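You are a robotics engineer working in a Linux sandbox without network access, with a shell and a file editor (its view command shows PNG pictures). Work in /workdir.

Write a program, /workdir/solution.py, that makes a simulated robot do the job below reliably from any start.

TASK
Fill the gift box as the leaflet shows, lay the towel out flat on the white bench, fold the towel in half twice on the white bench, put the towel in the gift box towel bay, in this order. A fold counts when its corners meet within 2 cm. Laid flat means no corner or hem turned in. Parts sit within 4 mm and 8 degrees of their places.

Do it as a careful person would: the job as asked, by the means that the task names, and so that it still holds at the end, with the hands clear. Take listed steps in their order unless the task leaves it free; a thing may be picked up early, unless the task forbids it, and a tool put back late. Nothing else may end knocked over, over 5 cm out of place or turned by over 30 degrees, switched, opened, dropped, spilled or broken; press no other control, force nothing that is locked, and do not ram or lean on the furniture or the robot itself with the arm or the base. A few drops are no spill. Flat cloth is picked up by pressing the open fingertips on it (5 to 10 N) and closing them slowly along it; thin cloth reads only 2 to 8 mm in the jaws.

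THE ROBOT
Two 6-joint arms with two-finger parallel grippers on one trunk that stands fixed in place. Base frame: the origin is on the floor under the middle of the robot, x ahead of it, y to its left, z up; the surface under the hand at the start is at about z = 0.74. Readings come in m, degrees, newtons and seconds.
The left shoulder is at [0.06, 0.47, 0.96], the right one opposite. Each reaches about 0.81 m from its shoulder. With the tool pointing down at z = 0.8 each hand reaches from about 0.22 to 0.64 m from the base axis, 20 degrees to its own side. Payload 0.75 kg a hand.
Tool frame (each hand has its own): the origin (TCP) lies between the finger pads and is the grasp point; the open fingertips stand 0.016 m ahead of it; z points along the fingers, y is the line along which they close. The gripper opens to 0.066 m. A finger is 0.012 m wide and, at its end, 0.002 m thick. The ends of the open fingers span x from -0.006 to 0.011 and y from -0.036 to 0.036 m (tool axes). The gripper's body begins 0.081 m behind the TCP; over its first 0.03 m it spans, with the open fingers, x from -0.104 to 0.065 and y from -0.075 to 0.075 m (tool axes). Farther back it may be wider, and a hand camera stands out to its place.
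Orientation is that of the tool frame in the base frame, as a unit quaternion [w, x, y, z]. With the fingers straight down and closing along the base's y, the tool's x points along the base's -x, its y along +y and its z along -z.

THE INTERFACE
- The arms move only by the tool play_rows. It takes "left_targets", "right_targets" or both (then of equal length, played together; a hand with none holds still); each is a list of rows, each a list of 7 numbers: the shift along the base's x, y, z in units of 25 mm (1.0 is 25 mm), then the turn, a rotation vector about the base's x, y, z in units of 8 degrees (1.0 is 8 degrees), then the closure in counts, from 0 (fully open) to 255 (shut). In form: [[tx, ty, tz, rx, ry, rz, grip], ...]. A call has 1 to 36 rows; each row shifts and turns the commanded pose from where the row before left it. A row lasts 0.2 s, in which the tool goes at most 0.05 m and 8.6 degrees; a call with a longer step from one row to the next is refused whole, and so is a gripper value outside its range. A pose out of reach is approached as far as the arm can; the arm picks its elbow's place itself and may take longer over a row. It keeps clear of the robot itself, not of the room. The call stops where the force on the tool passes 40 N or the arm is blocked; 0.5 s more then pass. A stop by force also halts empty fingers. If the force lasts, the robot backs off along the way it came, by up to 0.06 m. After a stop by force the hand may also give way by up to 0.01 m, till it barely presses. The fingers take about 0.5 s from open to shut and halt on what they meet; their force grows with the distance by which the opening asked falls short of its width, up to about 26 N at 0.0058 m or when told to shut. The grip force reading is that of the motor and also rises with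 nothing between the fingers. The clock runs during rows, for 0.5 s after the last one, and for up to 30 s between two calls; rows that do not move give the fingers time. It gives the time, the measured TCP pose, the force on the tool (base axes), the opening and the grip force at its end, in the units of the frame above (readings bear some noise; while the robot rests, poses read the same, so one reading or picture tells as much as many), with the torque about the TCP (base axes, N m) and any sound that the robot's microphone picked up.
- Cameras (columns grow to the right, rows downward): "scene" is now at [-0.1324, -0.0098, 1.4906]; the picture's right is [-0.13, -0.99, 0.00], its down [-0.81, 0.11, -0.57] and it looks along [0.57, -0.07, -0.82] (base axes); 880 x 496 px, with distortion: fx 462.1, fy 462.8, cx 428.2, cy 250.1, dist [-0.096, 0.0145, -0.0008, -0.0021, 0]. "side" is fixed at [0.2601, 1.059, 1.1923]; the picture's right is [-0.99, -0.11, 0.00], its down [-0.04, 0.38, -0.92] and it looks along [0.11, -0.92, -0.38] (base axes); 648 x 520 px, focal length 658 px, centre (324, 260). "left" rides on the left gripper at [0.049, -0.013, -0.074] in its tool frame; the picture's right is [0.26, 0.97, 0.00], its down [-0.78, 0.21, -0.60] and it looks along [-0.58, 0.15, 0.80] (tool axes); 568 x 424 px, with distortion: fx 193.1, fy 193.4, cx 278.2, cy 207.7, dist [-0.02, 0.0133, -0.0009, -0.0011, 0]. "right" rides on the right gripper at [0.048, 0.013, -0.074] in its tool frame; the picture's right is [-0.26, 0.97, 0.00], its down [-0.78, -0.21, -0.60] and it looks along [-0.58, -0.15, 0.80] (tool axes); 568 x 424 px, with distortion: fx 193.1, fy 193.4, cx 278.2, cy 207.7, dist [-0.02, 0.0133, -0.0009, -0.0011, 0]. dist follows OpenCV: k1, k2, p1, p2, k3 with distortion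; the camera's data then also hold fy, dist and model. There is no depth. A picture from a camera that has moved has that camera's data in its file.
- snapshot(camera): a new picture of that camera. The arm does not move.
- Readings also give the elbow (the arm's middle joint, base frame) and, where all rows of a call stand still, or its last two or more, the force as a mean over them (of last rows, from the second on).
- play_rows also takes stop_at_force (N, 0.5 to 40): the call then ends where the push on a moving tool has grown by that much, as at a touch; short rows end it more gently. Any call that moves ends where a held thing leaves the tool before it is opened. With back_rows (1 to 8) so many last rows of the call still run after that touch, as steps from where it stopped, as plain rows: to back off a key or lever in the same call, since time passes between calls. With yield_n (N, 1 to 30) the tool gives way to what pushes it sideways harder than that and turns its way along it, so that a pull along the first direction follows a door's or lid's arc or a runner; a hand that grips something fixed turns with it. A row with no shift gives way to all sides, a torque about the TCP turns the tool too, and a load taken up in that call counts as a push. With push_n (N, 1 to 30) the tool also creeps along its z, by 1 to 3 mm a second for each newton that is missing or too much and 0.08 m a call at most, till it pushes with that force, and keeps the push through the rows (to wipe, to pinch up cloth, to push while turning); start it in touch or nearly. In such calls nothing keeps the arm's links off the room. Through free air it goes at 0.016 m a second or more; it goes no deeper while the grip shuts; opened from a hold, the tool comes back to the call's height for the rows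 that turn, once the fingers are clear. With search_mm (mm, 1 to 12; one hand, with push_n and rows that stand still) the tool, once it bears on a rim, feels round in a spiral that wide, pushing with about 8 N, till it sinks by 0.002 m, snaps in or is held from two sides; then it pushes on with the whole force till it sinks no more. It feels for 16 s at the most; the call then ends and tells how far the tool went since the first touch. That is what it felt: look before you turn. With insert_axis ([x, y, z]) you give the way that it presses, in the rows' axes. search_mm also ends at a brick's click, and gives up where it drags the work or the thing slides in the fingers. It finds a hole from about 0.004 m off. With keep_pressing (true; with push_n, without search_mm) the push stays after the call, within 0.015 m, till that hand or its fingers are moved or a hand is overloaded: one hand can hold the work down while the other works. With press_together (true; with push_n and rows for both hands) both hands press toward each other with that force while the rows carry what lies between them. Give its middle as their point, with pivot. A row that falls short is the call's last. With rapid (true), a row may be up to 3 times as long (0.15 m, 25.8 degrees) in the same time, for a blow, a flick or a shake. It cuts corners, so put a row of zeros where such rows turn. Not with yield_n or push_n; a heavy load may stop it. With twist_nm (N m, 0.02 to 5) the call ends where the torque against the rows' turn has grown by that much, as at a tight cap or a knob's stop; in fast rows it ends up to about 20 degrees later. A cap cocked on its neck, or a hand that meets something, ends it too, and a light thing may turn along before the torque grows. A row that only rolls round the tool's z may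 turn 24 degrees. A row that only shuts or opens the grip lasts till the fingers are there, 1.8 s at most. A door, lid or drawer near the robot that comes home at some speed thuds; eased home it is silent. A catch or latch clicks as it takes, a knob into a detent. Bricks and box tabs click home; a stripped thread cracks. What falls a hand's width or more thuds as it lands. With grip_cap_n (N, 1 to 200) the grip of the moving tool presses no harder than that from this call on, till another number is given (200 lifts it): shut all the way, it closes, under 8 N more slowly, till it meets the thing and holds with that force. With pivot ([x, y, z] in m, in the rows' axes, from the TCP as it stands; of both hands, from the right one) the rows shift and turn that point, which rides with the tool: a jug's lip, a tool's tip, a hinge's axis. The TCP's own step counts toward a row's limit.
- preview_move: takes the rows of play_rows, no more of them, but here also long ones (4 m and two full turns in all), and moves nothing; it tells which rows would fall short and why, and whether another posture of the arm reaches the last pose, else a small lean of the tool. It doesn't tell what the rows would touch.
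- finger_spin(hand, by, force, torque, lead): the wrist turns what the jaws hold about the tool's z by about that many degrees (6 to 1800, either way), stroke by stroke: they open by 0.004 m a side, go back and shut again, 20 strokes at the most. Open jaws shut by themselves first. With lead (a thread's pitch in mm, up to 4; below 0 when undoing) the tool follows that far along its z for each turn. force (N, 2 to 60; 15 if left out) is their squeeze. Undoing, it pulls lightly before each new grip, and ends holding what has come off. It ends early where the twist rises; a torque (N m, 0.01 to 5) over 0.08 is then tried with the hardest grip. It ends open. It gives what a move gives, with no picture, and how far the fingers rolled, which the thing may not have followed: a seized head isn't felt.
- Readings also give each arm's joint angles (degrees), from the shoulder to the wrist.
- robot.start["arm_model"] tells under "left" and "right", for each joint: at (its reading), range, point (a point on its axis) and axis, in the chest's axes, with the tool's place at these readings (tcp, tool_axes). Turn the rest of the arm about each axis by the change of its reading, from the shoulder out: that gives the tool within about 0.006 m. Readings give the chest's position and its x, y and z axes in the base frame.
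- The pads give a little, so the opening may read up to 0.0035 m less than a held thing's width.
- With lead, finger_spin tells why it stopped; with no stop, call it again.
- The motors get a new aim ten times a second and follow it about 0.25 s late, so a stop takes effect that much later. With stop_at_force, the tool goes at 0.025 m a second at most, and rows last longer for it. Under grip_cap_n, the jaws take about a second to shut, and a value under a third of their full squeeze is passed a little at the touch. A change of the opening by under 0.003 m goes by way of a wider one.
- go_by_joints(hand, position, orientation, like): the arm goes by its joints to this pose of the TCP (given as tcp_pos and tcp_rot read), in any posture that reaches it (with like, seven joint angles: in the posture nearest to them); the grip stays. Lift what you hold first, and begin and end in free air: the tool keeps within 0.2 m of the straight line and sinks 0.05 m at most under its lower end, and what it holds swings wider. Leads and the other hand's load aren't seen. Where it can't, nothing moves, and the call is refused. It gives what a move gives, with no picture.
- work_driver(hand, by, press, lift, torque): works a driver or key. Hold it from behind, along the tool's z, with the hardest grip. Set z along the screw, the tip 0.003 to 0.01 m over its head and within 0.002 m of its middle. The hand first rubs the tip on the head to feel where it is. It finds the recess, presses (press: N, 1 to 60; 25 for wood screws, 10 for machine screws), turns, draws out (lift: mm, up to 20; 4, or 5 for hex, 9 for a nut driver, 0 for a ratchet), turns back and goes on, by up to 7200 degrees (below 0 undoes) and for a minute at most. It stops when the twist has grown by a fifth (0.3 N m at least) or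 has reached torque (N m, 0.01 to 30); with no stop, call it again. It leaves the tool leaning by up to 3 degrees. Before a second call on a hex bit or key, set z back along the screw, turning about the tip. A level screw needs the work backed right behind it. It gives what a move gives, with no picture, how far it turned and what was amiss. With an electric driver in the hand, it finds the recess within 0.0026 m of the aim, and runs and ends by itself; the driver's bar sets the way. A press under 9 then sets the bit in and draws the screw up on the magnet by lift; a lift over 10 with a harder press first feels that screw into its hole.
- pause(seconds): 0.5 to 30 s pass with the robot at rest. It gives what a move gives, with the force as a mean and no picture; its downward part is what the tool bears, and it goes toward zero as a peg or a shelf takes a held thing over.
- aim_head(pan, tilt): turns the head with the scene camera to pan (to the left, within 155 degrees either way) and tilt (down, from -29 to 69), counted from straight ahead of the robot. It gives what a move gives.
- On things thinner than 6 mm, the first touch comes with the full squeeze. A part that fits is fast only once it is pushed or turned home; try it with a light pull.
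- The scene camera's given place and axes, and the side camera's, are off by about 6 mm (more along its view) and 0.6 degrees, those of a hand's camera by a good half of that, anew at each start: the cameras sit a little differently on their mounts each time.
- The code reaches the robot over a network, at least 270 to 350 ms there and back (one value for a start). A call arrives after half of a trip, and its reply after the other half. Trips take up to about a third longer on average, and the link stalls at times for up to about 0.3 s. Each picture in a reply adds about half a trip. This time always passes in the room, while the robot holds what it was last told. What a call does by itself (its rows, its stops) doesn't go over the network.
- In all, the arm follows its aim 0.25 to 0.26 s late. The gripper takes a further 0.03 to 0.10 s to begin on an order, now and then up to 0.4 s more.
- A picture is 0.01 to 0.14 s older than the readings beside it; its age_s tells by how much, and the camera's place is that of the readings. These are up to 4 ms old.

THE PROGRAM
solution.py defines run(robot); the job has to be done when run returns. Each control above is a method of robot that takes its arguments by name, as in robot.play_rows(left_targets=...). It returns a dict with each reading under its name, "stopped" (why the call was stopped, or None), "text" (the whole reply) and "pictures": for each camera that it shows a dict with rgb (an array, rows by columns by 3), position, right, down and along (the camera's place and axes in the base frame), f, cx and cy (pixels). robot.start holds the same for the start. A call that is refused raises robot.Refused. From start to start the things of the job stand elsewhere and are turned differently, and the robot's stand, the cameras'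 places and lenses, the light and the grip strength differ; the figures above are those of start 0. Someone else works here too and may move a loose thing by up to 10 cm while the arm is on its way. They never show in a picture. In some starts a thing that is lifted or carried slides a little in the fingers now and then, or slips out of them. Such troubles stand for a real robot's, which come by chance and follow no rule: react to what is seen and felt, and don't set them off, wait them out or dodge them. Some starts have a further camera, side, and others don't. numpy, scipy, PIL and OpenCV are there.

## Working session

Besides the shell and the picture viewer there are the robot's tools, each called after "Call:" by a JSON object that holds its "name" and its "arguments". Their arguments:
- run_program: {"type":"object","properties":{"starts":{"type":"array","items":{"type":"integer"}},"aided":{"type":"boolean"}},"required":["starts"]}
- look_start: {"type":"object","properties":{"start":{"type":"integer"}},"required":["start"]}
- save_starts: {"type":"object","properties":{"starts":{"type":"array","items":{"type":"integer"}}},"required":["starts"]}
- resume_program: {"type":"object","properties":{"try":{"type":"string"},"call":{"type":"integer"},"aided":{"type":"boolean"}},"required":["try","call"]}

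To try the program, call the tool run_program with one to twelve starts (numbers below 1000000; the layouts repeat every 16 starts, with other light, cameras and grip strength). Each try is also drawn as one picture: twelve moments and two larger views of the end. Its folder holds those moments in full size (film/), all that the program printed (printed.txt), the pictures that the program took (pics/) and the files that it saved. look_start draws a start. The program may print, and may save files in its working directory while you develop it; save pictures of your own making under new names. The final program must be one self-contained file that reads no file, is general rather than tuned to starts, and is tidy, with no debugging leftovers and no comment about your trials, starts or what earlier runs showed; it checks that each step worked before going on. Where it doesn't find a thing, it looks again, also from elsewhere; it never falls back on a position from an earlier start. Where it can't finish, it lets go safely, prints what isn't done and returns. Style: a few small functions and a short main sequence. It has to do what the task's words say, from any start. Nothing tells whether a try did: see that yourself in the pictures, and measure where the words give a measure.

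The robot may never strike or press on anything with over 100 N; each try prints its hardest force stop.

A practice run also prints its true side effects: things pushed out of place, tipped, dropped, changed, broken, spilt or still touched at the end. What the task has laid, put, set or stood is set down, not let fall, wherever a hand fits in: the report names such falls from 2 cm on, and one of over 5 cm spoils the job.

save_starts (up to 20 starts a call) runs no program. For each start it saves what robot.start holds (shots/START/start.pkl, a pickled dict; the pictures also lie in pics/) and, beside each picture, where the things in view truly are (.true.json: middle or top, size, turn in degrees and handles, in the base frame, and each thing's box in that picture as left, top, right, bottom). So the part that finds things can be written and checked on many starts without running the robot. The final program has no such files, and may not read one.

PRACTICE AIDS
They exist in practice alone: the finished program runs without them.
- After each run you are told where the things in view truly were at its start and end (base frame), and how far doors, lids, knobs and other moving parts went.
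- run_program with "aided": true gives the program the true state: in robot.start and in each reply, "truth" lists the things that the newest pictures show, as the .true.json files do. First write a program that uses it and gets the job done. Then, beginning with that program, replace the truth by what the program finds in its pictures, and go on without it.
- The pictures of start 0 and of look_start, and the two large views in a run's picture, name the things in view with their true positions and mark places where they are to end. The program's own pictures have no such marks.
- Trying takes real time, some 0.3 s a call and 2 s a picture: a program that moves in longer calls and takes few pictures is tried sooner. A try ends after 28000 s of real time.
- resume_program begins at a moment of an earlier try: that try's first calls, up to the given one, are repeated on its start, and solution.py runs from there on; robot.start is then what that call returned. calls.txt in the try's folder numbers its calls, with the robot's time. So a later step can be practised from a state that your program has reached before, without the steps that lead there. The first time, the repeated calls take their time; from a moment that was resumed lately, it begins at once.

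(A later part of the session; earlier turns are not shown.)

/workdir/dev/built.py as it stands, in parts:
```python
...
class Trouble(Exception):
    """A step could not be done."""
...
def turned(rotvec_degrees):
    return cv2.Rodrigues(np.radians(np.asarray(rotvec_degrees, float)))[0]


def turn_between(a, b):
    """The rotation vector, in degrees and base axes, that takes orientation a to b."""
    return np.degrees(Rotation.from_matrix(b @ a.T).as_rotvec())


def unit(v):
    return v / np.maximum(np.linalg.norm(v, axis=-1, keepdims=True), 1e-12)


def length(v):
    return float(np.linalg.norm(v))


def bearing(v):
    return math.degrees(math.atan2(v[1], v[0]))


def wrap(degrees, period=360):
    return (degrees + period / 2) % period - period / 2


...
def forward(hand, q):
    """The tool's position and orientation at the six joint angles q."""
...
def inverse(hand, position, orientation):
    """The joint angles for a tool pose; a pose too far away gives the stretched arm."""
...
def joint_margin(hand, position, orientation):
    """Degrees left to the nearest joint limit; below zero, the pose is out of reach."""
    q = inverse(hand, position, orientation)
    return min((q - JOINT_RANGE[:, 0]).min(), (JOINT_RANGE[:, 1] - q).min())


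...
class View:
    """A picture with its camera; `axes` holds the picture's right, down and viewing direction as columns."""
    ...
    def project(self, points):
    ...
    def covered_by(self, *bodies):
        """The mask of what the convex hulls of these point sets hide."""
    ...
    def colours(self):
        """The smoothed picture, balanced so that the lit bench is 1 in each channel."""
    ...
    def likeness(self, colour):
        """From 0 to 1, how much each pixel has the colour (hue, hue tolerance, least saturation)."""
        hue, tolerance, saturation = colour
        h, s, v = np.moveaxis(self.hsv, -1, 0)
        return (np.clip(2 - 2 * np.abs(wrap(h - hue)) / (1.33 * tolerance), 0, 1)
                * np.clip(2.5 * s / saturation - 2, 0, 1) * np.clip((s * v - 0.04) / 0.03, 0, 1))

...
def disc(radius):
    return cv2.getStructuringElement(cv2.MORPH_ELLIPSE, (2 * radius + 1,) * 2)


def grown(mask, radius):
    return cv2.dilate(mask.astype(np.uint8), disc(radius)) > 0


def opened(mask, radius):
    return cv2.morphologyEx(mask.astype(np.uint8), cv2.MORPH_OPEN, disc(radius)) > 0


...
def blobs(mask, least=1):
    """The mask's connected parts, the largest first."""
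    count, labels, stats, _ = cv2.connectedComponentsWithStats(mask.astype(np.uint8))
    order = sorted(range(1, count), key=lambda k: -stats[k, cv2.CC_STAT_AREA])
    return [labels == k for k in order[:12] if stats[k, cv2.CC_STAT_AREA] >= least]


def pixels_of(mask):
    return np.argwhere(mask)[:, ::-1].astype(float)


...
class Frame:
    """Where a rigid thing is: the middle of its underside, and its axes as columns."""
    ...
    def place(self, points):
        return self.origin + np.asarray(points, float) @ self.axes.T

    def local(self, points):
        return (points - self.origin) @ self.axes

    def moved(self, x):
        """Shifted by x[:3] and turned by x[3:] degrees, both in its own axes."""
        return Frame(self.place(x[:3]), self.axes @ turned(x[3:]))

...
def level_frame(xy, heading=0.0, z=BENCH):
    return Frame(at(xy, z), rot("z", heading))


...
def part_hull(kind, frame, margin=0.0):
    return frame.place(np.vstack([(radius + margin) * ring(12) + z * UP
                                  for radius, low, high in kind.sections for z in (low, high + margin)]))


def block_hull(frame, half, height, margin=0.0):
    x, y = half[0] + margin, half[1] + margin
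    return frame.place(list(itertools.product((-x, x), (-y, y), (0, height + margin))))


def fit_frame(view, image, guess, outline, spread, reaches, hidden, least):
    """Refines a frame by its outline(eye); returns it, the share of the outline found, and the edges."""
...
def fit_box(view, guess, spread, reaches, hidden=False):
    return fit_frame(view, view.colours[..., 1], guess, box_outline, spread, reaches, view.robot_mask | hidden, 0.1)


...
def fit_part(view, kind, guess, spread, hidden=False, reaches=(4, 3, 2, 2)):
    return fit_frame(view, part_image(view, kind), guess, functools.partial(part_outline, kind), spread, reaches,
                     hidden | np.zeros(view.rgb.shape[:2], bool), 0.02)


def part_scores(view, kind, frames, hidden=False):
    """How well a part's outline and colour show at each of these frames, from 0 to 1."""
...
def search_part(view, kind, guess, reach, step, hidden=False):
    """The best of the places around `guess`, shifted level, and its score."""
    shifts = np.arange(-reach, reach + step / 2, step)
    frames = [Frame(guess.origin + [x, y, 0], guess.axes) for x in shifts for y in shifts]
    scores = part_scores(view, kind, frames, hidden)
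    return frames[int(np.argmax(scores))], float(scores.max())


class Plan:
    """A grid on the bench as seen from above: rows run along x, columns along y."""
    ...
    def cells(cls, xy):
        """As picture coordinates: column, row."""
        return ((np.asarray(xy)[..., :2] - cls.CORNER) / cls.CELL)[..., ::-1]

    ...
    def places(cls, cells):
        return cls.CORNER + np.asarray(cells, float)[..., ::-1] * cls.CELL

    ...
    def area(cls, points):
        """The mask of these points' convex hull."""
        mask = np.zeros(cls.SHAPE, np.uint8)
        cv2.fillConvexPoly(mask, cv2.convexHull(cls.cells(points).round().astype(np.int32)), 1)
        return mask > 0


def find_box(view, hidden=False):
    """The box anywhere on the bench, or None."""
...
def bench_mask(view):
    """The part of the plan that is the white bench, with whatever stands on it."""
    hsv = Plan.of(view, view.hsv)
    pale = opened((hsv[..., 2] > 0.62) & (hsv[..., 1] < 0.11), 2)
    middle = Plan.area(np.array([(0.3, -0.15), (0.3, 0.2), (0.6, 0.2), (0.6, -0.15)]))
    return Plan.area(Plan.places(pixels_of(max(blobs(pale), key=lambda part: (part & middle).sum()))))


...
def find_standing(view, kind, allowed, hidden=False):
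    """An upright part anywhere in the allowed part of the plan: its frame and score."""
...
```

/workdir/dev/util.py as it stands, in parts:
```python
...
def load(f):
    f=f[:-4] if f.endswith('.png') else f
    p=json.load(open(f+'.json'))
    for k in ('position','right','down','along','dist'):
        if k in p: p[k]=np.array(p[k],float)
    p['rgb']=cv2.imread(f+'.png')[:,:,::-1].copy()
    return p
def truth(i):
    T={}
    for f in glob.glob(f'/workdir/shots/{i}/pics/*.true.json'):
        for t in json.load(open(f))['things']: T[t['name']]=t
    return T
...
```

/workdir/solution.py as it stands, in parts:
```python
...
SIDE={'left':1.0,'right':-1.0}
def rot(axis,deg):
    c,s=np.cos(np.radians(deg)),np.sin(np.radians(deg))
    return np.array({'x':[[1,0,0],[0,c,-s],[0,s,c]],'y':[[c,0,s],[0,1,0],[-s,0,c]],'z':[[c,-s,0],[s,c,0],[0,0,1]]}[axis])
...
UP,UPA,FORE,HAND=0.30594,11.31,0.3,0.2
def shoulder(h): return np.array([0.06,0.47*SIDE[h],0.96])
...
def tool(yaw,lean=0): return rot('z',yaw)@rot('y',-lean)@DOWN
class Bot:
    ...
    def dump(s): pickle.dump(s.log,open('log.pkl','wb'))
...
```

```bash
cd /workdir; cat > src/40_robot.py <<'EOF'
# ---------------------------------------------------------------- moving the robot

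FULL_GAP, FINGERTIP, PAD_MIDDLE = 0.066, 0.016, 0.003
DEAD_BAND = np.array([0.24, 0.5, 0.45, 0.14, 0.12, 0.25])  # degrees by which friction lets each joint trail
PARKED = {"left": Frame(np.array([0.25, 0.62, 1.02]), tool(30)), "right": Frame(np.array([0.24, -0.66, 1.02]), tool(-30))}


class Arm:
    """One arm: its last readings, and the errors of its joints' zeros and of its camera's mount."""

    def __init__(self, hand, reply):
        self.hand, self.closure = hand, 0
        self.offsets, self.mount, self.slack = np.zeros(6), np.zeros(6), np.zeros(6)
        self.read(reply)

    def read(self, reply):
        w, x, y, z = reply[self.hand + "_tcp_rot"]
        self.reading = Frame(np.array(reply[self.hand + "_tcp_pos"]), Rotation.from_quat([x, y, z, w]).as_matrix())
        self.joints = np.delete(reply[self.hand + "_joint angles"], 2)
        self.gap, self.force = reply[self.hand + "_finger_gap"], np.array(reply[self.hand + "_force"])

    def corrected(self, read, joints, mount=np.zeros(6)):
        """Where a frame that rides on the gripper truly is."""
        (p, r), (true_p, true_r) = forward(self.hand, joints), forward(self.hand, joints + self.offsets)
        return Frame(true_p + true_r @ (r.T @ (read.origin - p) + mount[:3]), true_r @ turned(mount[3:]) @ r.T @ read.axes)

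    @property
    def pose(self):
        return self.corrected(self.reading, self.joints)

    def solve(self, pose):
        return inverse(self.hand, pose.origin, pose.axes)

    def reaches(self, pose, margin=0.0):
        return joint_margin(self.hand, pose.origin, pose.axes) > margin

    def azimuth(self, position):
        return bearing(position[:2] - shoulder(self.hand)[:2])

    def between(self, a, b, share):
        """A pose on the straight way from a to b; a wide turn goes the way that the wrist allows."""
        if length(turn_between(a.axes, b.axes)) > 100:
            middle = Frame((a.origin + b.origin) / 2, forward(self.hand, (self.solve(a) + self.solve(b)) / 2)[1])
            a, b, share = (a, middle, 2 * share) if share < 0.5 else (middle, b, 2 * share - 1)
        return Frame(a.origin + share * (b.origin - a.origin), turned(share * turn_between(a.axes, b.axes)) @ a.axes)

    def aims(self, poses):
        """The joint aims from here through these poses, each led by the friction that it has to overcome."""
        rest, slack = self.solve(self.pose), self.slack
        aims = [rest + slack]
        for pose in poses:
            q = self.solve(pose)
            moves = np.abs(q - rest) > 0.03
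            slack = np.where(moves, DEAD_BAND * np.sign(q - rest), slack)
            rest = np.where(moves, q, rest)
            aims.append(q + slack)
        return aims

    def rows(self, aims, closures):
        steps = [forward(self.hand, q - self.offsets) for q in aims]
        return [[*((q - p) / 0.025).tolist(), *(turn_between(r, s) / 8).tolist(), int(closure)]
                for (p, r), (q, s), closure in zip(steps, steps[1:], closures)]


def shifted(pose, shift):
    return Frame(pose.origin + shift, pose.axes)


def at_height(pose, z):
    return Frame(at(pose.origin, z), pose.axes)


def closure_for(gap):
    return round(255 * (1 - min(max(gap / FULL_GAP, 0), 1)))


class Robot:
    """The robot in true coordinates."""

    def __init__(self, controls):
        self.controls = controls
        self.arms = {hand: Arm(hand, controls.start) for hand in SIDE}
        self.left, self.right = self.arms["left"], self.arms["right"]
        self.head_error = np.zeros(6)

    def call(self, control, **arguments):
        reply = getattr(self.controls, control)(**arguments)
        for arm in self.arms.values():
            arm.read(reply)
        return reply["stopped"]

    def move(self, ways, speed=0.17, turn_rate=32.0, settle=0, gap=None, may_stop=False, **options):
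        """Takes each arm through its list of poses, all in step. With `gap`, the fingers go there on the way."""
        ways = {arm: [arm.pose] + list(way) for arm, way in ways.items()}
        spans = np.max([[max(length(b.origin - a.origin) / speed, length(turn_between(a.axes, b.axes)) / turn_rate, 1e-3)
                         for a, b in zip(way, way[1:])] for way in ways.values()], axis=0)
        steps = np.minimum(np.arange(1, math.ceil(spans.sum() / 0.2) + 2), 2)
        clock = np.cumsum(np.minimum(steps, steps[::-1]), dtype=float)
        marks = np.interp(clock / clock[-1] * spans.sum(), np.r_[0, np.cumsum(spans)], np.arange(len(spans) + 1))
        marks = np.r_[marks, [marks[-1]] * settle]
        plans = {}
        for arm, way in ways.items():
            legs = np.minimum(marks.astype(int), len(spans) - 1)
            poses = [arm.between(way[leg], way[leg + 1], mark - leg) for leg, mark in zip(legs, marks)]
            if not all(arm.reaches(pose, -2.4) for pose in poses[len(poses) // 4:]):
                raise Trouble(f"a pose is out of the {arm.hand} arm's reach")
            goal = arm.closure if gap is None else closure_for(gap)
            plans[arm] = arm.aims(poses), np.linspace(arm.closure, goal, len(poses) + 1)[1:].round()
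        stopped = self.play(plans, **options)
        if stopped and not may_stop:
            raise Trouble(f"the move was stopped ({stopped})")
        return stopped

    def play(self, plans, **options):
        rows = {arm: arm.rows(*plan) for arm, plan in plans.items()}
        count = len(next(iter(rows.values())))
        for first in range(0, count, 36):
            stopped = self.call("play_rows", **{arm.hand + "_targets": r[first:first + 36] for arm, r in rows.items()},
                                **options)
            last = min(first + 36, count)
            for arm, (aims, closures) in plans.items():
                arm.closure = closures[last - 1]
                arm.slack = np.clip(aims[last] - arm.solve(arm.pose), -DEAD_BAND, DEAD_BAND) * (not stopped)
            if stopped:
                return stopped
        return None

    def grip(self, arms, gap, rows=1, **options):
        """Takes the fingers of these arms to a gap, over so many rows."""
        goal, targets = closure_for(gap), {}
        for arm in arms:
            closures = np.linspace(arm.closure, goal, rows + 1)[1:].round()
            targets[arm.hand + "_targets"] = [[0, 0, 0, 0, 0, 0, int(c)] for c in (*closures, goal)]
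            arm.closure = goal
        return self.call("play_rows", **targets, **options)

    def settle_at(self, goals, tolerance=0.001, tries=4, **options):
        """Brings the arms to these poses as nearly as their friction allows."""
        for _ in range(tries):
            ways = {arm: [goal] for arm, goal in goals.items() if length(goal.origin - arm.pose.origin) > tolerance}
            if not ways:
                return
            self.move(ways, speed=0.06, **options)

    def travel(self, arm, goal, level, **options):
        """Up to the level, across, and down to the goal."""
        here = arm.pose
        way = [at_height(pose, max(level, pose.origin[2])) for pose in (here, goal)]
        self.move({arm: way + [goal]}, **options)

    def park(self, *arms):
        """Takes the arms up and out of the scene camera's view."""
        ways = {arm: [self.lifted(arm), PARKED[arm.hand]] for arm in arms or self.arms.values()
                if length(arm.pose.origin - PARKED[arm.hand].origin) > 0.03}
        if ways:
            self.move(ways, speed=0.2)

    @staticmethod
    def lifted(arm):
        return at_height(arm.pose, max(arm.pose.origin[2], BENCH + 0.14))

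    def look(self, camera):
        view = View(self.controls.snapshot(camera=camera)["pictures"][camera])
        view.camera, view.joints = camera, self.arms[camera].joints if camera in self.arms else None
        return self.aligned(view)

    def aligned(self, view):
        """Gives the view its camera's true place, as far as that is known."""
        if view.camera in self.arms:
            arm = self.arms[view.camera]
            camera = arm.corrected(Frame(*view.given), view.joints, arm.mount)
        else:
            camera = Frame(*view.given).moved(self.head_error)
        view.eye, view.axes = camera.origin, camera.axes
        return view


def gripper_points(hand, gap):
    """Points on the gripper's underside and flanks, in tool axes."""
    points = []
    for back in (0, 0.008, 0.018, 0.03, 0.042, 0.055, 0.07, 0.085):
        for x in (-0.003 - 0.15 * back, 0.003, 0.008 + 0.2 * back):
            for y in np.linspace(gap / 2, gap / 2 + min(0.002 + 0.43 * back, 0.035), 3):
                points += [(x, y, FINGERTIP - back), (x, -y, FINGERTIP - back)]
    points += itertools.product(np.linspace(-0.04, 0.04, 5), np.linspace(-0.075, 0.075, 9), [-0.081])
    points += itertools.product((-0.104, -0.08, -0.06), (-0.025, 0, 0.025), [-0.081])
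    points += itertools.product((0.038, 0.052, 0.066), -0.013 * SIDE[hand] + np.array([-0.015, 0, 0.015]), (-0.07, -0.09))
    return np.array(points)


EOF
cat > src/45_bench.py <<'EOF'
# ---------------------------------------------------------------- what is on the bench

FINGER_EDGES = (  # of the right hand's open fingers as its camera sees them, in mm: from, to, outward
    ((-1.8, 33, 16), (-5.8, 33, -25), (-1, -1, 0)), ((7.5, 35, 16), (13.4, 47, -12), (1, 1, 0)),
    ((-2, 33, 16.4), (7.5, 33, 16.4), (0, -1, 1)), ((-0.9, -33, 16), (-9.3, -33, -25), (-1, 1, 0)),
    ((7.8, -35, 16), (13.5, -47, -12), (1, -1, 0)), ((-2, -33, 15.2), (7.5, -33, 15.2), (0, 1, 1)))
HEAD = {"pan": 0, "tilt": 46}


class Bench:
    """Where things were last seen."""

    def __init__(self):
        self.box, self.front = None, None
        self.area = self.tray = self.towel = np.zeros(Plan.SHAPE, bool)
        self.parts, self.packed = {}, set()

    def pocket(self, kind):
        return Frame(self.box.place(at(kind.pocket, BOX_FLOOR)), self.box.axes)

    def standing(self):
        return {**self.parts, **{kind: self.pocket(kind) for kind in self.packed}}

    def hulls(self, without=None):
        return [part_hull(kind, frame, 0.002) for kind, frame in self.standing().items() if kind != without]

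    def heights(self, without=None):
        """The height above the bench of whatever stands at each place of the plan."""
        heights = np.maximum(TRAY_HEIGHT * self.tray, 0.085 * self.towel).astype(np.float32)
        x, y, _ = np.moveaxis(self.box.local(np.dstack([Plan.grid(), np.full(Plan.SHAPE, BENCH)])), -1, 0)
        depth = np.minimum(BOX_HALF[0] - np.abs(x), BOX_HALF[1] - np.abs(y))
        wall = (depth < 0.005) | (np.abs(x - np.mean(DIVIDER)) < 0.003)
        box = np.where(wall, BOX_HEIGHT, np.where(x > DIVIDER[1], INSERT_TOP, BOX_FLOOR))
        heights = np.where(depth > -0.001, box, heights).astype(np.float32)
        for kind, frame in self.standing().items():
            if kind != without:
                hull = part_hull(kind, frame)
                heights[Plan.area(hull)] = hull[:, 2].max() - BENCH
        return heights


class Obstacles:
    """A height map, widened by several margins."""
    MARGINS = (1, 3, 5, 8)

    def __init__(self, heights):
        self.maps = [BENCH + cv2.dilate(heights, disc(margin)) for margin in self.MARGINS]

    def tops(self, points, grade):
        column, row = np.clip(Plan.cells(points).round().astype(int), 0, np.array(Plan.SHAPE[::-1]) - 1).T
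        return self.maps[grade][row, column]

    def room(self, points, headroom=0.002):
        """By how many of the margins these points keep clear: 0 if they don't."""
        return sum(bool(np.all(points[:, 2] - self.tops(points, grade) > headroom)) for grade in range(len(self.maps)))

    def level(self, arm, start, goal, points):
        """The least height of the TCP at which these points of the tool pass over all on the way."""
        lifts = []
        for share in np.linspace(0, 1, 25):
            pose = at_height(arm.between(start, goal, share), 0.0)
            placed = pose.place(points)
            lifts.append((self.tops(placed, -1) - placed[:, 2]).max())
        return max(lifts) + 0.014


def survey(robot, bench):
    """Looks over the bench for the box, the tray, the towel and the parts; returns the view."""
    robot.park()
    view = robot.look("scene")
    found = find_box(view, view.covered_by(*(part_hull(kind, bench.pocket(kind), 0.003) for kind in bench.packed)))
    if found is None:
        raise Trouble("the gift box is not to be seen")
    bench.box = level_frame(found[0].origin, found[0].heading)
    bench.area = bench_mask(view)
    bench.front = Plan.grid()[bench.area & (np.abs(Plan.grid()[..., 1]) < 0.1)][:, 0].min()
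    for name, colour, z in (("tray", TRAY_COLOUR, 0.015), ("towel", TOWEL_COLOUR, 0.02)):
        parts = blobs(opened((Plan.of(view, view.likeness(colour), BENCH + z) > 0.5) & grown(bench.area, 8), 2), 900)
        setattr(bench, name, Plan.area(Plan.places(pixels_of(parts[0]))) if parts else np.zeros(Plan.SHAPE, bool))
    allowed = bench.area & (Plan.grid()[..., 0] < bench.front + 0.56) & ~Plan.area(block_hull(bench.box, BOX_HALF, 0))
    bench.parts = {}
    for kind in sorted(set(LEAFLET) - bench.packed, key=lambda kind: (kind.colour is None, kind.name)):
        hidden = view.covered_by(*bench.hulls()) if kind.colour is None else False
        frame, score = find_standing(view, kind, allowed & ~bench.tray if kind.name == "candle tin" else allowed, hidden)
        if score > (0.5 if kind.colour else 0.68):
            bench.parts[kind] = frame
    return view


def finger_shift(arm, view):
    """How far the hand's camera sits from where it is given, judged by the open fingers; None if unclear."""
    pose, pieces = arm.pose, []
    for line in np.array(FINGER_EDGES, float) * [0.001, -0.001 * SIDE[arm.hand], 0.001]:
        for share in np.linspace(0.2, 0.85, 12 if length(line[1] - line[0]) > 0.02 else 4):
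            pieces.append((line[0] + share * (line[1] - line[0]), unit(line[1] - line[0]), unit(line[2])))
    outline, image = tuple(np.array(column) for column in zip(*pieces)), np.sqrt(np.clip(view.colours.max(2), 0, 0.5))
    frame, share, _ = fit_frame(view, image, pose, lambda eye: outline, (0.003,) * 3 + (1e-4,) * 3, (14, 10, 6, 3, 2),
                                np.zeros(image.shape), 0.04)
    return arm.mount[:3] - pose.local(frame.origin) if share > 0.7 else None


def viewing_poses(arm, bench):
    """Poses in varied postures from which the hand's camera sees the box and, from the left, the parts."""
    middle = bench.box.origin
    if arm.hand == "right":
        ways = [(middle[:2] + shift, turn, lean, z) for shift, turn, lean, z in (
            ((-0.08, -0.05), -35, 5, 0.93), ((-0.02, 0.05), 55, 10, 0.9), ((-0.06, 0.12), -70, -5, 0.9))]
        ways.append(((0.36, -0.04), -95, 20, 0.9))
    else:
        ways = [((0.52, 0.1), -65, 20, 0.9), ((0.33, -0.05), 0, 10, 0.9), ((0.32, 0.16), 0, 10, 0.97)]
    poses = [Frame(at(xy, z), tool(arm.azimuth(np.array(xy)) + turn, lean)) for xy, turn, lean, z in ways]
    return [pose for pose in poses if arm.reaches(pose)]


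def adjust(robot, sightings, things, fingers):
    """Finds the errors of joints and cameras, and the things' places, that best explain all the sightings."""
    spread = np.concatenate([[0.005] * 3 + [0.5] * 3] + [[1.5] * 6 + [0.003] * 3 + [0.3] * 3] * 2 + [[0.02, 0.02, 3]] * len(things))
    first = dict(things)

    def misses(x):
        robot.head_error, robot.left.offsets, robot.left.mount, robot.right.offsets, robot.right.mount = (
            (x * spread)[:30].reshape(5, 6))
        for name, (dx, dy, turn) in zip(first, (x * spread)[30:].reshape(-1, 3)):
            things[name] = level_frame(first[name].origin[:2] + (dx, dy), first[name].heading + turn * (name == "box"))
        terms = [x] + [(arm.mount[:3] - shift) / 0.0008 for arm, shift in fingers.items()]
        for view, seen in sightings:
            robot.aligned(view)
            for name, (points, pixels, normals) in seen.items():
                miss = ((view.project(things[name].place(points)) - pixels) * normals).sum(1)
                terms.append(np.arcsinh(miss / 0.5) * min(1.0, math.sqrt(80 / len(miss))))
        return np.concatenate(terms)

    return float(np.median(np.abs(misses(least_squares(misses, np.zeros(len(spread)), max_nfev=25).x))))


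def calibrate(robot, bench):
    """Brings both arms and the three cameras into agreement by looking at the box and the parts from each."""
    views, fingers = [survey(robot, bench)], {}
    for arm in (robot.right, robot.left):
        shifts = []
        for pose in viewing_poses(arm, bench):
            robot.travel(arm, pose, BENCH + 0.16, settle=1, gap=FULL_GAP)
            views.append(robot.look(arm.hand))
            shifts += [shift for shift in [finger_shift(arm, views[-1])] if shift is not None]
        if shifts:
            fingers[arm] = np.median(shifts, axis=0)
            arm.mount = np.r_[fingers[arm], 0, 0, 0]
        robot.park(arm)
    things = {"box": bench.box, **bench.parts}
    survey(robot, bench)
    if length(bench.box.origin - things["box"].origin) > 0.004 or abs(wrap(bench.box.heading - things["box"].heading)) > 1.5:
        raise Trouble("the gift box was moved while it was looked at")
    things = {name: frame for name, frame in things.items()
              if name == "box" or name in bench.parts and length(bench.parts[name].origin - frame.origin) < 0.004}
    for rough in (True, False):
        sightings = [(view, things_in(robot.aligned(view), bench, things, rough)) for view in views]
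        miss = adjust(robot, sightings, things, fingers)
    if miss > 0.8 or sum("box" in seen for _, seen in sightings) < len(views) - 2:
        raise Trouble("the cameras' views do not agree")
    bench.box = things.pop("box")
    survey(robot, bench)


def things_in(view, bench, things, rough):
    """The edges of the box and, once the errors are roughly known, of the parts in this view."""
    hulls = {name: part_hull(name, frame, 0.008 if rough else 0.003) for name, frame in things.items() if name != "box"}
    hidden, seen = view.covered_by(*hulls.values()), {}
    _, share, edges = fit_box(view, things["box"], (0.01, 0.01, 0.01, 2, 2, 2), (14, 14, 10, 7, 4, 3, 2)[0 if rough else 3:], hidden)
    if share > 0.6 and len(edges[0]) > 60:
        seen["box"] = edges
    for kind in () if rough else hulls:
        away = length(things[kind].origin - view.eye)
        if kind.colour and (away < 0.3 or view.camera == "scene"):
            nearer = [hull for other, hull in hulls.items() if length(things[other].origin - view.eye) < away]
            hidden = view.robot_mask | view.covered_by(*nearer)
            guess, score = search_part(view, kind, things[kind], 0.006, 0.0015, hidden)
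            frame, share, (points, pixels, normals) = fit_part(view, kind, guess, (0.002,) * 3 + (0.5,) * 3, hidden)
            if score > 0.6 and share > 0.6 and len(points) > 25:
                seen[kind] = (points, pixels, normals)
    return seen


EOF
cat > src/50_parts.py <<'EOF'
# ---------------------------------------------------------------- filling the box

OVER_PARTS = BENCH + 0.115  # a TCP at this height passes over every part


def holding_pose(kind, frame, heading, lean):
    """The tool's pose with its pads on an upright part."""
    axes = tool(heading, lean)
    return Frame(frame.place([0, 0, kind.held_at]) - axes @ [PAD_MIDDLE, 0, 0.007], axes)


def best_heading(arm, kind, frame, lean, gap, obstacles):
    """The cost and heading of the roomiest way to hold a part that stands there; None if there is none."""
    points, options = gripper_points(arm.hand, gap), []
    for turn in range(-120, 121, 10):
        heading = arm.azimuth(frame.origin) + turn
        pose = holding_pose(kind, frame, heading, lean)
        if arm.reaches(pose, 1.5) and arm.reaches(at_height(pose, OVER_PARTS + 0.06), 1.5):
            room = obstacles.room(pose.place(points))
            if room:
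                options.append((abs(turn) / 100 + (4, 1.5, 0.5, 0)[room - 1], heading))
    return min(options, default=None)


def plan_carry(arm, kind, start, goal, obstacles):
    """The lean and the two headings with which this arm takes a part from start to goal; None if it can't."""
    options = []
    for lean in (0, 8, 15, 20, 25, 30, 35, 40):
        take = best_heading(arm, kind, start, lean, min(2 * kind.radius + 0.022, FULL_GAP), obstacles)
        put = take and best_heading(arm, kind, goal, lean, 2 * kind.radius + 0.008, obstacles)
        if put:
            options.append((take[0] + put[0] + (max(lean - 8, 4) / 18) ** 2, lean, take[1], put[1]))
    return min(options)[1:] if options else None


def relay_spots(robot, bench, heights):
    """Free places that both arms reach, the best first."""
    free = cv2.distanceTransform((bench.area & (heights == 0)).astype(np.uint8), cv2.DIST_L2, 5) * Plan.CELL
    grid = Plan.grid()
    reach = np.maximum(*(np.linalg.norm(grid - shoulder(hand)[:2], axis=2) for hand in SIDE))
    worth = (np.minimum(free, 0.08) - 0.6 * np.maximum(reach, 0.55) - 9 * (free < 0.045)).astype(np.float32)
    for _ in range(6):
        cell = cv2.minMaxLoc(worth)[3]
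        cv2.circle(worth, cell, 14, -9, -1)
        yield level_frame(Plan.places(cell))


def locate_part(robot, arm, bench, kind, guess, reach):
    """Finds an upright part near the guess with the hand's camera."""
    view = robot.look(arm.hand)
    hidden = view.robot_mask
    frame, score = search_part(view, kind, guess, reach, 0.001 + reach / 30, hidden)
    frame, share, _ = fit_part(view, kind, frame, (0.002, 0.002, 0.0007, 0.3, 0.3, 1e-3), hidden)
    print("  located", kind.name, (frame.origin - guess.origin) * 1000, round(score, 2), round(share, 2))  # DEBUG
    if score < 0.42 or share < 0.5:
        raise Trouble(f"the {kind.name} is not where it was seen")
    return level_frame(frame.origin)


def pick_part(robot, arm, bench, kind, heading, lean):
    """Grips an upright part; returns its frame in tool axes."""
    frame, gap = bench.parts[kind], min(2 * kind.radius + 0.022, FULL_GAP)
    robot.travel(arm, at_height(holding_pose(kind, frame, heading, lean), OVER_PARTS), OVER_PARTS + 0.02, settle=1, gap=gap)
    frame = bench.parts[kind] = locate_part(robot, arm, bench, kind, frame, 0.015)
    goal = holding_pose(kind, frame, heading, lean)
    robot.move({arm: [at_height(goal, arm.pose.origin[2] - 0.004), goal]}, speed=0.06)
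    robot.settle_at({arm: goal}, 0.0015, 2)
    frame = locate_part(robot, arm, bench, kind, frame, 0.006)
    robot.settle_at({arm: holding_pose(kind, frame, heading, lean)}, 0.0015, 2)
    robot.grip([arm], 0.0, rows=3)
    if not holds(arm, kind):
        raise Trouble(f"the fingers missed the {kind.name}")
    pose = arm.pose
    return Frame(pose.local(frame.origin) * [1, 0, 1], pose.axes.T)


def holds(arm, kind):
    return -0.005 < arm.gap - 2 * kind.radius < 0.002


def tool_for(held, goal, heading):
    """The tool's pose that brings a held thing to the goal, upright, with the fingers closing across the heading."""
    axes = goal.axes @ held.axes.T
    axes = rot("z", heading + 90 - bearing(axes[:, 1])) @ axes
    return Frame(goal.origin - axes @ held.origin, axes)


def carry_part(robot, arm, kind, held, goal, heading, obstacles):
    """Carries the part just clear of what lies on the way, till it hangs over the goal."""
    end = tool_for(held, goal, heading)
    level = obstacles.level(arm, arm.pose, end, np.vstack([gripper_points(arm.hand, arm.gap), part_hull(kind, held)]))
    robot.travel(arm, end, level, speed=0.13, settle=1)
    if not holds(arm, kind):
        raise Trouble(f"the {kind.name} slipped out of the fingers")


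def see_held(view, arm, kind, held):
    """Where the part now sits in the fingers, in tool axes."""
    pose = arm.pose
    guess = Frame(pose.place(held.origin), pose.axes @ held.axes)
    pivot, frames = guess.place([0, 0, kind.held_at]), []
    for swing, along, across in itertools.product((0, -24, -16, -8, 8, 16, 24), np.arange(-0.012, 0.005, 0.002),
                                                  np.arange(-0.006, 0.007, 0.002)):
        turn = turned(swing * pose.axes[:, 1])
        frames.append(Frame(pivot + turn @ (guess.origin - pivot) + along * UP + across * pose.axes[:, 0], turn @ guess.axes))
    frames.insert(len(frames) // 2, guess)
    hidden = view.robot_mask if kind.colour is None else view.robot_mask & (view.likeness(kind.colour) < 0.3)
    scores = part_scores(view, kind, frames, hidden)
    starts = [guess, frames[int(np.argmax(scores))]]
    fits = [fit_part(view, kind, start, (0.002, 0.002, 0.0015, 2, 2, 1e-3), hidden) for start in starts]
    frame, share, _ = fits[fits[1][1] > fits[0][1] + 0.08]
    print("  held", (frame.origin - guess.origin) * 1000, turn_between(guess.axes, frame.axes), [round(f[1], 2) for f in fits])  # DEBUG
    return Frame(pose.local(frame.origin), pose.axes.T @ frame.axes) if share > 0.5 else held


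def see_box(view, bench, hulls):
    """The box as this view shows it."""
    hidden = view.covered_by(*bench.hulls(), *hulls)
    box, share, edges = fit_box(view, bench.box, (0.004, 0.004, 0.001, 0.25, 0.25, 1.5), (8, 6, 4, 3, 2), hidden)
    print("  box", (box.origin - bench.box.origin) * 1000, turn_between(bench.box.axes, box.axes), round(share, 2), len(edges[0]))  # DEBUG
    if share < 0.5 or len(edges[0]) < 25:
        raise Trouble("the gift box is not where it was seen")
    return box


def insert_part(robot, arm, bench, kind, held, heading):
    """Lines the held part up with its pocket by the hand's camera and lowers it in."""
    def pose_at(height):
        pocket = bench.pocket(kind)
        return tool_for(held, shifted(pocket, height * pocket.axes[:, 2]), heading)

    rim = INSERT_TOP - BOX_FLOOR
    for look in range(6):
        view = robot.look(arm.hand)
        held = see_held(view, arm, kind, held)
        part = Frame(arm.pose.place(held.origin), arm.pose.axes @ held.axes)
        bench.box = see_box(view, bench, [part_hull(kind, part, 0.002)])
        off = bench.pocket(kind).local(part.origin)
        print("  off", off * 1000)  # DEBUG
        if look and length(off[:2]) < 0.0015:
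            break
        robot.move({arm: [pose_at(max(off[2] - 0.004, rim + 0.008)), pose_at(rim + 0.006)]}, speed=0.04)
        robot.settle_at({arm: pose_at(rim + 0.005)}, 0.0012, 2)
    for height in (0.003, 0.001, -0.002, -0.008):
        robot.move({arm: [pose_at(rim + height)]}, speed=0.02)
        print("  step", height, bench.pocket(kind).local(arm.pose.place(held.origin)) * 1000, arm.force)  # DEBUG
    if bench.pocket(kind).local(arm.pose.place(held.origin))[2] > rim - 0.0045:
        robot.call("play_rows", **{arm.hand + "_targets": [[0, 0, 0, 0, 0, 0, 255]] * 2}, push_n=7, search_mm=4, insert_axis=[0, 0, -1])
        print("  search", robot.controls.last["text"][-400:], bench.pocket(kind).local(arm.pose.place(held.origin)) * 1000)  # DEBUG
    for _ in range(2):
        robot.move({arm: [at_height(arm.pose, pose_at(-0.001).origin[2])]}, speed=0.03)
        depth = bench.pocket(kind).local(arm.pose.place(held.origin))
        print("  down", depth * 1000, arm.force)  # DEBUG
        if depth[2] < 0.002:
            break
    if depth[2] > 0.008:
        raise Trouble(f"the {kind.name} does not go into its pocket")


def let_go_of_part(robot, arm, kind):
    robot.grip([arm], 2 * kind.radius + 0.008)
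    robot.move({arm: [at_height(arm.pose, OVER_PARTS)]}, speed=0.1)


def stand_part(robot, arm, bench, kind, held, spot, heading):
    """Sets the held part down on the bench."""
    held = see_held(robot.look(arm.hand), arm, kind, held)
    robot.move({arm: [tool_for(held, shifted(spot, 0.006 * UP), heading)]}, speed=0.04)
    for _ in range(2):
        robot.move({arm: [tool_for(held, shifted(spot, -0.001 * UP), heading)]}, speed=0.03)
    bench.parts[kind] = level_frame(arm.pose.place(held.origin))
    let_go_of_part(robot, arm, kind)


def relay_part(robot, bench, kind, obstacles):
    """Has the left hand bring a part to where the right one reaches it."""
    for spot in relay_spots(robot, bench, bench.heights(kind)):
        way = plan_carry(robot.left, kind, bench.parts[kind], spot, obstacles)
        if way and plan_carry(robot.right, kind, spot, bench.pocket(kind), obstacles):
            robot.park(robot.right)
            held = pick_part(robot, robot.left, bench, kind, way[1], way[0])
            carry_part(robot, robot.left, kind, held, shifted(spot, 0.015 * UP), way[2], obstacles)
            stand_part(robot, robot.left, bench, kind, held, spot, way[2])
            return robot.park(robot.left)
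    raise Trouble(f"neither hand has a way to take the {kind.name}")


def pack_part(robot, bench, kind):
    arm, obstacles = robot.right, Obstacles(bench.heights(kind))
    if kind not in bench.parts:
        raise Trouble(f"the {kind.name} is not to be seen")
    way = plan_carry(arm, kind, bench.parts[kind], bench.pocket(kind), obstacles)
    if way is None:
        relay_part(robot, bench, kind, obstacles)
        way = plan_carry(arm, kind, bench.parts[kind], bench.pocket(kind), obstacles)
    if way is None:
        raise Trouble(f"the right hand has no way to take the {kind.name}")
    lean, take, put = way
    print(kind.name, way)  # DEBUG
    held = pick_part(robot, arm, bench, kind, take, lean)
    del bench.parts[kind]
    carry_part(robot, arm, kind, held, shifted(bench.pocket(kind), 0.036 * UP), put, obstacles)
    insert_part(robot, arm, bench, kind, held, put)
    let_go_of_part(robot, arm, kind)
    bench.packed.add(kind)


EOF
cat > dev/harness.py <<'EOF'
import pickle as _pk, time as _tm, traceback as _tb
np.set_printoptions(precision=2, suppress=True, linewidth=170)
class Rec:
    """dev proxy: counts calls, logs replies"""
    def __init__(s, r, n=0):
        s.r, s.start, s.n, s.log, s.Refused, s.t0, s.last, s.truth = r, r.start, n, [], r.Refused, _tm.time(), r.start, {}
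        s.time = r.start.get('time_s', 0); s.note(r.start)
    def note(s, o):
        for t in o.get('truth') or []: s.truth[t['name']] = t
    def __getattr__(s, name):
        def f(**a):
            o = getattr(s.r, name)(**a); s.n += 1; s.note(o)
            if 'time_s' in o: s.last = o; s.time = o['time_s']
            if o.get('stopped'): print('   [call', s.n, 'stopped:', o['stopped'], ']')
            s.log.append((s.n, name, a, {k: ({c: {x: y for x, y in p.items() if x != 'rgb'} for c, p in v.items()} if k == 'pictures' else v) for k, v in o.items()}))
            return o
        return f
_look = Robot.look
_views = []
def _look2(self, camera):
    v = _look(self, camera); c = self.controls
    cv2.imwrite(f'v{c.n:04d}_{camera}.png', v.rgb[:, :, ::-1])
    _views.append(dict(n=c.n, camera=camera, eye=v.eye, axes=v.axes, lens=v.lens, dist=v.dist, given=v.given, joints=v.joints, truth=dict(c.truth),
                       pose={h: (a.pose.origin, a.pose.axes, a.gap) for h, a in self.arms.items()}))
    print(f'   [pic {c.n} {camera} t={c.time} real={_tm.time()-c.t0:.0f}]')
    return v
Robot.look = _look2
def checkpoint(robot, bench, name, extra=None):
    fr = lambda f: None if f is None else (f.origin, f.axes)
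    st = dict(n=robot.controls.n, head=robot.head_error, arms={h: (a.offsets, a.mount, a.slack, a.closure) for h, a in robot.arms.items()},
              bench={k: (('F', fr(v)) if isinstance(v, Frame) else v) for k, v in vars(bench).items() if k not in ('parts', 'packed')},
              parts={k.name: fr(f) for k, f in bench.parts.items()}, packed=[k.name for k in bench.packed], extra=extra)
    _pk.dump(st, open(f'ck_{name}.pkl', 'wb')); print(f'== checkpoint {name} call {robot.controls.n} t={robot.controls.time} real={_tm.time()-robot.controls.t0:.0f}')
def restore(controls, st):
    robot, bench = Robot(Rec(controls, st['n'])), Bench(); K = {k.name: k for k in LEAFLET}
    robot.head_error = st['head']
    for h, v in st['arms'].items(): a = robot.arms[h]; a.offsets, a.mount, a.slack, a.closure = v
    for k, v in st['bench'].items(): setattr(bench, k, Frame(*v[1]) if isinstance(v, tuple) and v and isinstance(v[0], str) and v[0] == 'F' else v)
    bench.parts = {K[n]: Frame(*f) for n, f in st['parts'].items()}; bench.packed = {K[n] for n in st['packed']}
    return robot, bench
def run(controls):
    if STATE:
        import base64, zlib
        st = _pk.loads(zlib.decompress(base64.b64decode(STATE))); robot, bench = restore(controls, st); extra = st['extra']
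    else:
        robot, bench, extra = Robot(Rec(controls)), Bench(), None
    try: experiment(robot, bench, extra)
    except Exception: print(_tb.format_exc()[-1500:])
    _pk.dump(robot.controls.log, open('log.pkl', 'wb')); _pk.dump(_views, open('views.pkl', 'wb'))
    print(f'end t={robot.controls.time} real={_tm.time()-robot.controls.t0:.0f}')
    if QUIET: print('\n' * 1 + ' ' * 3000)
EOF
cat > build.py <<'EOF'
"""python3 build.py dev/exp.py [checkpoint.pkl]  |  python3 build.py final"""
import sys, glob, base64, zlib, pickle
src=''.join(open(f).read() for f in sorted(glob.glob('/workdir/src/*.py')))
if sys.argv[1]=='final':
    src=''.join(l for l in src.splitlines(True) if '# DEBUG' not in l).rstrip()+'\n'
else:
    st=base64.b64encode(zlib.compress(open(sys.argv[2],'rb').read())).decode() if len(sys.argv)>2 else ''
    if st: print('resume at call',pickle.load(open(sys.argv[2],'rb'))['n'])
    src+=f'STATE={st!r}\nQUIET=False\n'+open('/workdir/dev/harness.py').read()+open(sys.argv[1]).read()
compile(src,'solution.py','exec'); open('/workdir/solution.py','w').write(src)
EOF
cat > dev/e_items.py <<'EOF'
def experiment(robot, bench, extra):
    robot.call('aim_head', **HEAD)
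    calibrate(robot, bench)
    T = robot.controls.truth
    print('head', robot.head_error*[1000,1000,1000,1,1,1])
    for a in robot.arms.values(): print(a.hand, a.offsets, a.mount*[1000,1000,1000,1,1,1])
    if T:
        print('box err', (bench.box.origin[:2]-T['gift box']['centre'][:2])*1000, [((f.origin[:2]-T[k.name]['centre'][:2])*1000).round(1) for k, f in bench.parts.items()])
    checkpoint(robot, bench, 'cal')
    for kind in LEAFLET:
        pack_part(robot, bench, kind)
    robot.park()
    checkpoint(robot, bench, 'items')
    robot.look('scene')
EOF
python3 build.py dev/e_items.py
```

```text
(no output)
```

Call:
{"name": "run_program", "arguments": {"starts": [0], "aided": true}}

```text
start 0: the program ran to its end; ended at 62 s after 27 calls; force stops 0; side effects: none; picture: runs/007_start0/film.png
truly, at the start (base frame, m): gift box middle [0.45, -0.369, 0.758], turned -173.0 degrees; shampoo bottle middle [0.556, 0.012, 0.781], turned -158.0 degrees; body wash bottle middle [0.474, -0.049, 0.781], turned 112.0 degrees; lotion bottle middle [0.564, -0.171, 0.781], turned 162.0 degrees; bath oil bottle middle [0.348, 0.114, 0.781], turned 98.0 degrees; bath salt jar middle [0.326, -0.02, 0.766], turned -52.0 degrees; hand cream jar middle [0.459, -0.162, 0.763], turned -168.0 degrees; candle tin middle [0.445, 0.122, 0.761], turned -161.0 degrees; towel middle [0.457, 0.279, 0.773], its own corners [[0.359, 0.289, 0.747], [0.447, 0.339, 0.747], [0.6, 0.235, 0.757], [0.488, 0.351, 0.798]], 23% lying open; white bench top [0.59, -0.08, 0.74], turned -90.0 degrees; gift box towel bay top [0.519, -0.36, 0.744], turned -173.0 degrees; towel tray middle [0.476, 0.334, 0.751], turned -75.0 degrees
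truly, at the end (base frame, m): gift box middle [0.45, -0.369, 0.758], turned -173.0 degrees; shampoo bottle middle [0.556, 0.012, 0.781], turned -158.0 degrees; body wash bottle middle [0.474, -0.049, 0.781], turned 112.0 degrees; lotion bottle middle [0.564, -0.171, 0.781], turned 162.0 degrees; bath oil bottle middle [0.348, 0.114, 0.781], turned 98.0 degrees; bath salt jar middle [0.326, -0.02, 0.766], turned -52.0 degrees; hand cream jar middle [0.459, -0.162, 0.763], turned -168.0 degrees; candle tin middle [0.445, 0.122, 0.761], turned -161.0 degrees; towel middle [0.457, 0.279, 0.773], its own corners [[0.359, 0.289, 0.747], [0.447, 0.339, 0.747], [0.6, 0.235, 0.757], [0.488, 0.351, 0.798]], 23% lying open; white bench top [0.59, -0.08, 0.74], turned -90.0 degrees; gift box towel bay top [0.519, -0.36, 0.744], turned -173.0 degrees; leaflet middle [0.797, -0.179, 0.873], turned -98.0 degrees; towel tray middle [0.476, 0.334, 0.751], turned -75.0 degrees
   [pic 3 scene t=5.2 real=9]
   [pic 5 right t=9.9 real=16]
   [pic 7 right t=15.3 real=24]
   [pic 9 right t=20.7 real=32]
   [pic 11 right t=24.1 real=37]
   [pic 14 left t=34.9 real=51]
   [pic 16 left t=38.4 real=56]
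   [pic 18 left t=41.9 real=62]
   [pic 20 scene t=46.2 real=69]
   [pic 21 scene t=46.2 real=76]
head [ 1.33 -6.62 -1.29  0.38 -0.41  0.63]
left [ 0.1  -0.3  -0.01  0.54 -0.28  3.34] [ 6.79  2.81 -3.47  0.09  0.45 -0.09]
right [ 0.64 -0.36  0.18 -2.24  0.14  2.39] [ 2.56 -0.27 -2.31 -0.14  0.08  0.02]
box err [ 0.84 -3.31] [array([ 1.5, -2.5]), array([-0.5, -4. ]), array([ 2. , -2.5]), array([ 0.5, -3. ]), array([ 1.5, -3.5]), array([ 1.5, -2. ]), array([ 2., -3.])]
== checkpoint cal call 21 t=46.2 real=76
body wash bottle (8, 45.171646519193956, 10.683174986962587)
   [pic 23 right t=56.2 real=86]
  located body wash bottle [-0.11  2.47  0.24] 0.85 0.54
   [pic 27 right t=61.5 real=94]
  located body wash bottle [0.52 0.2  0.53] 0.74 0.44
Traceback (most recent call last):
  File "solution.py", line 1157, in run
    try: experiment(robot, bench, extra)
         ~~~~~~~~~~^^^^^^^^^^^^^^^^^^^^^
  File "solution.py", line 1172, in experiment
    pack_part(robot, bench, kind)
    ~~~~~~~~~^^^^^^^^^^^^^^^^^^^^
  File "solution.py", line 1101, in pack_part
    held = pick_part(robot, arm, bench, kind, take, lean)
  File "solution.py", line 969, in pick_part
    frame = locate_part(robot, arm, bench, kind, frame, 0.006)
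  File "solution.py", line 957, in locate_part
    raise Trouble(f"the {kind.name} is not where it was seen")
<run_path>.Trouble: the body wash bottle is not where it was seen

end t=61.5 real=94
```

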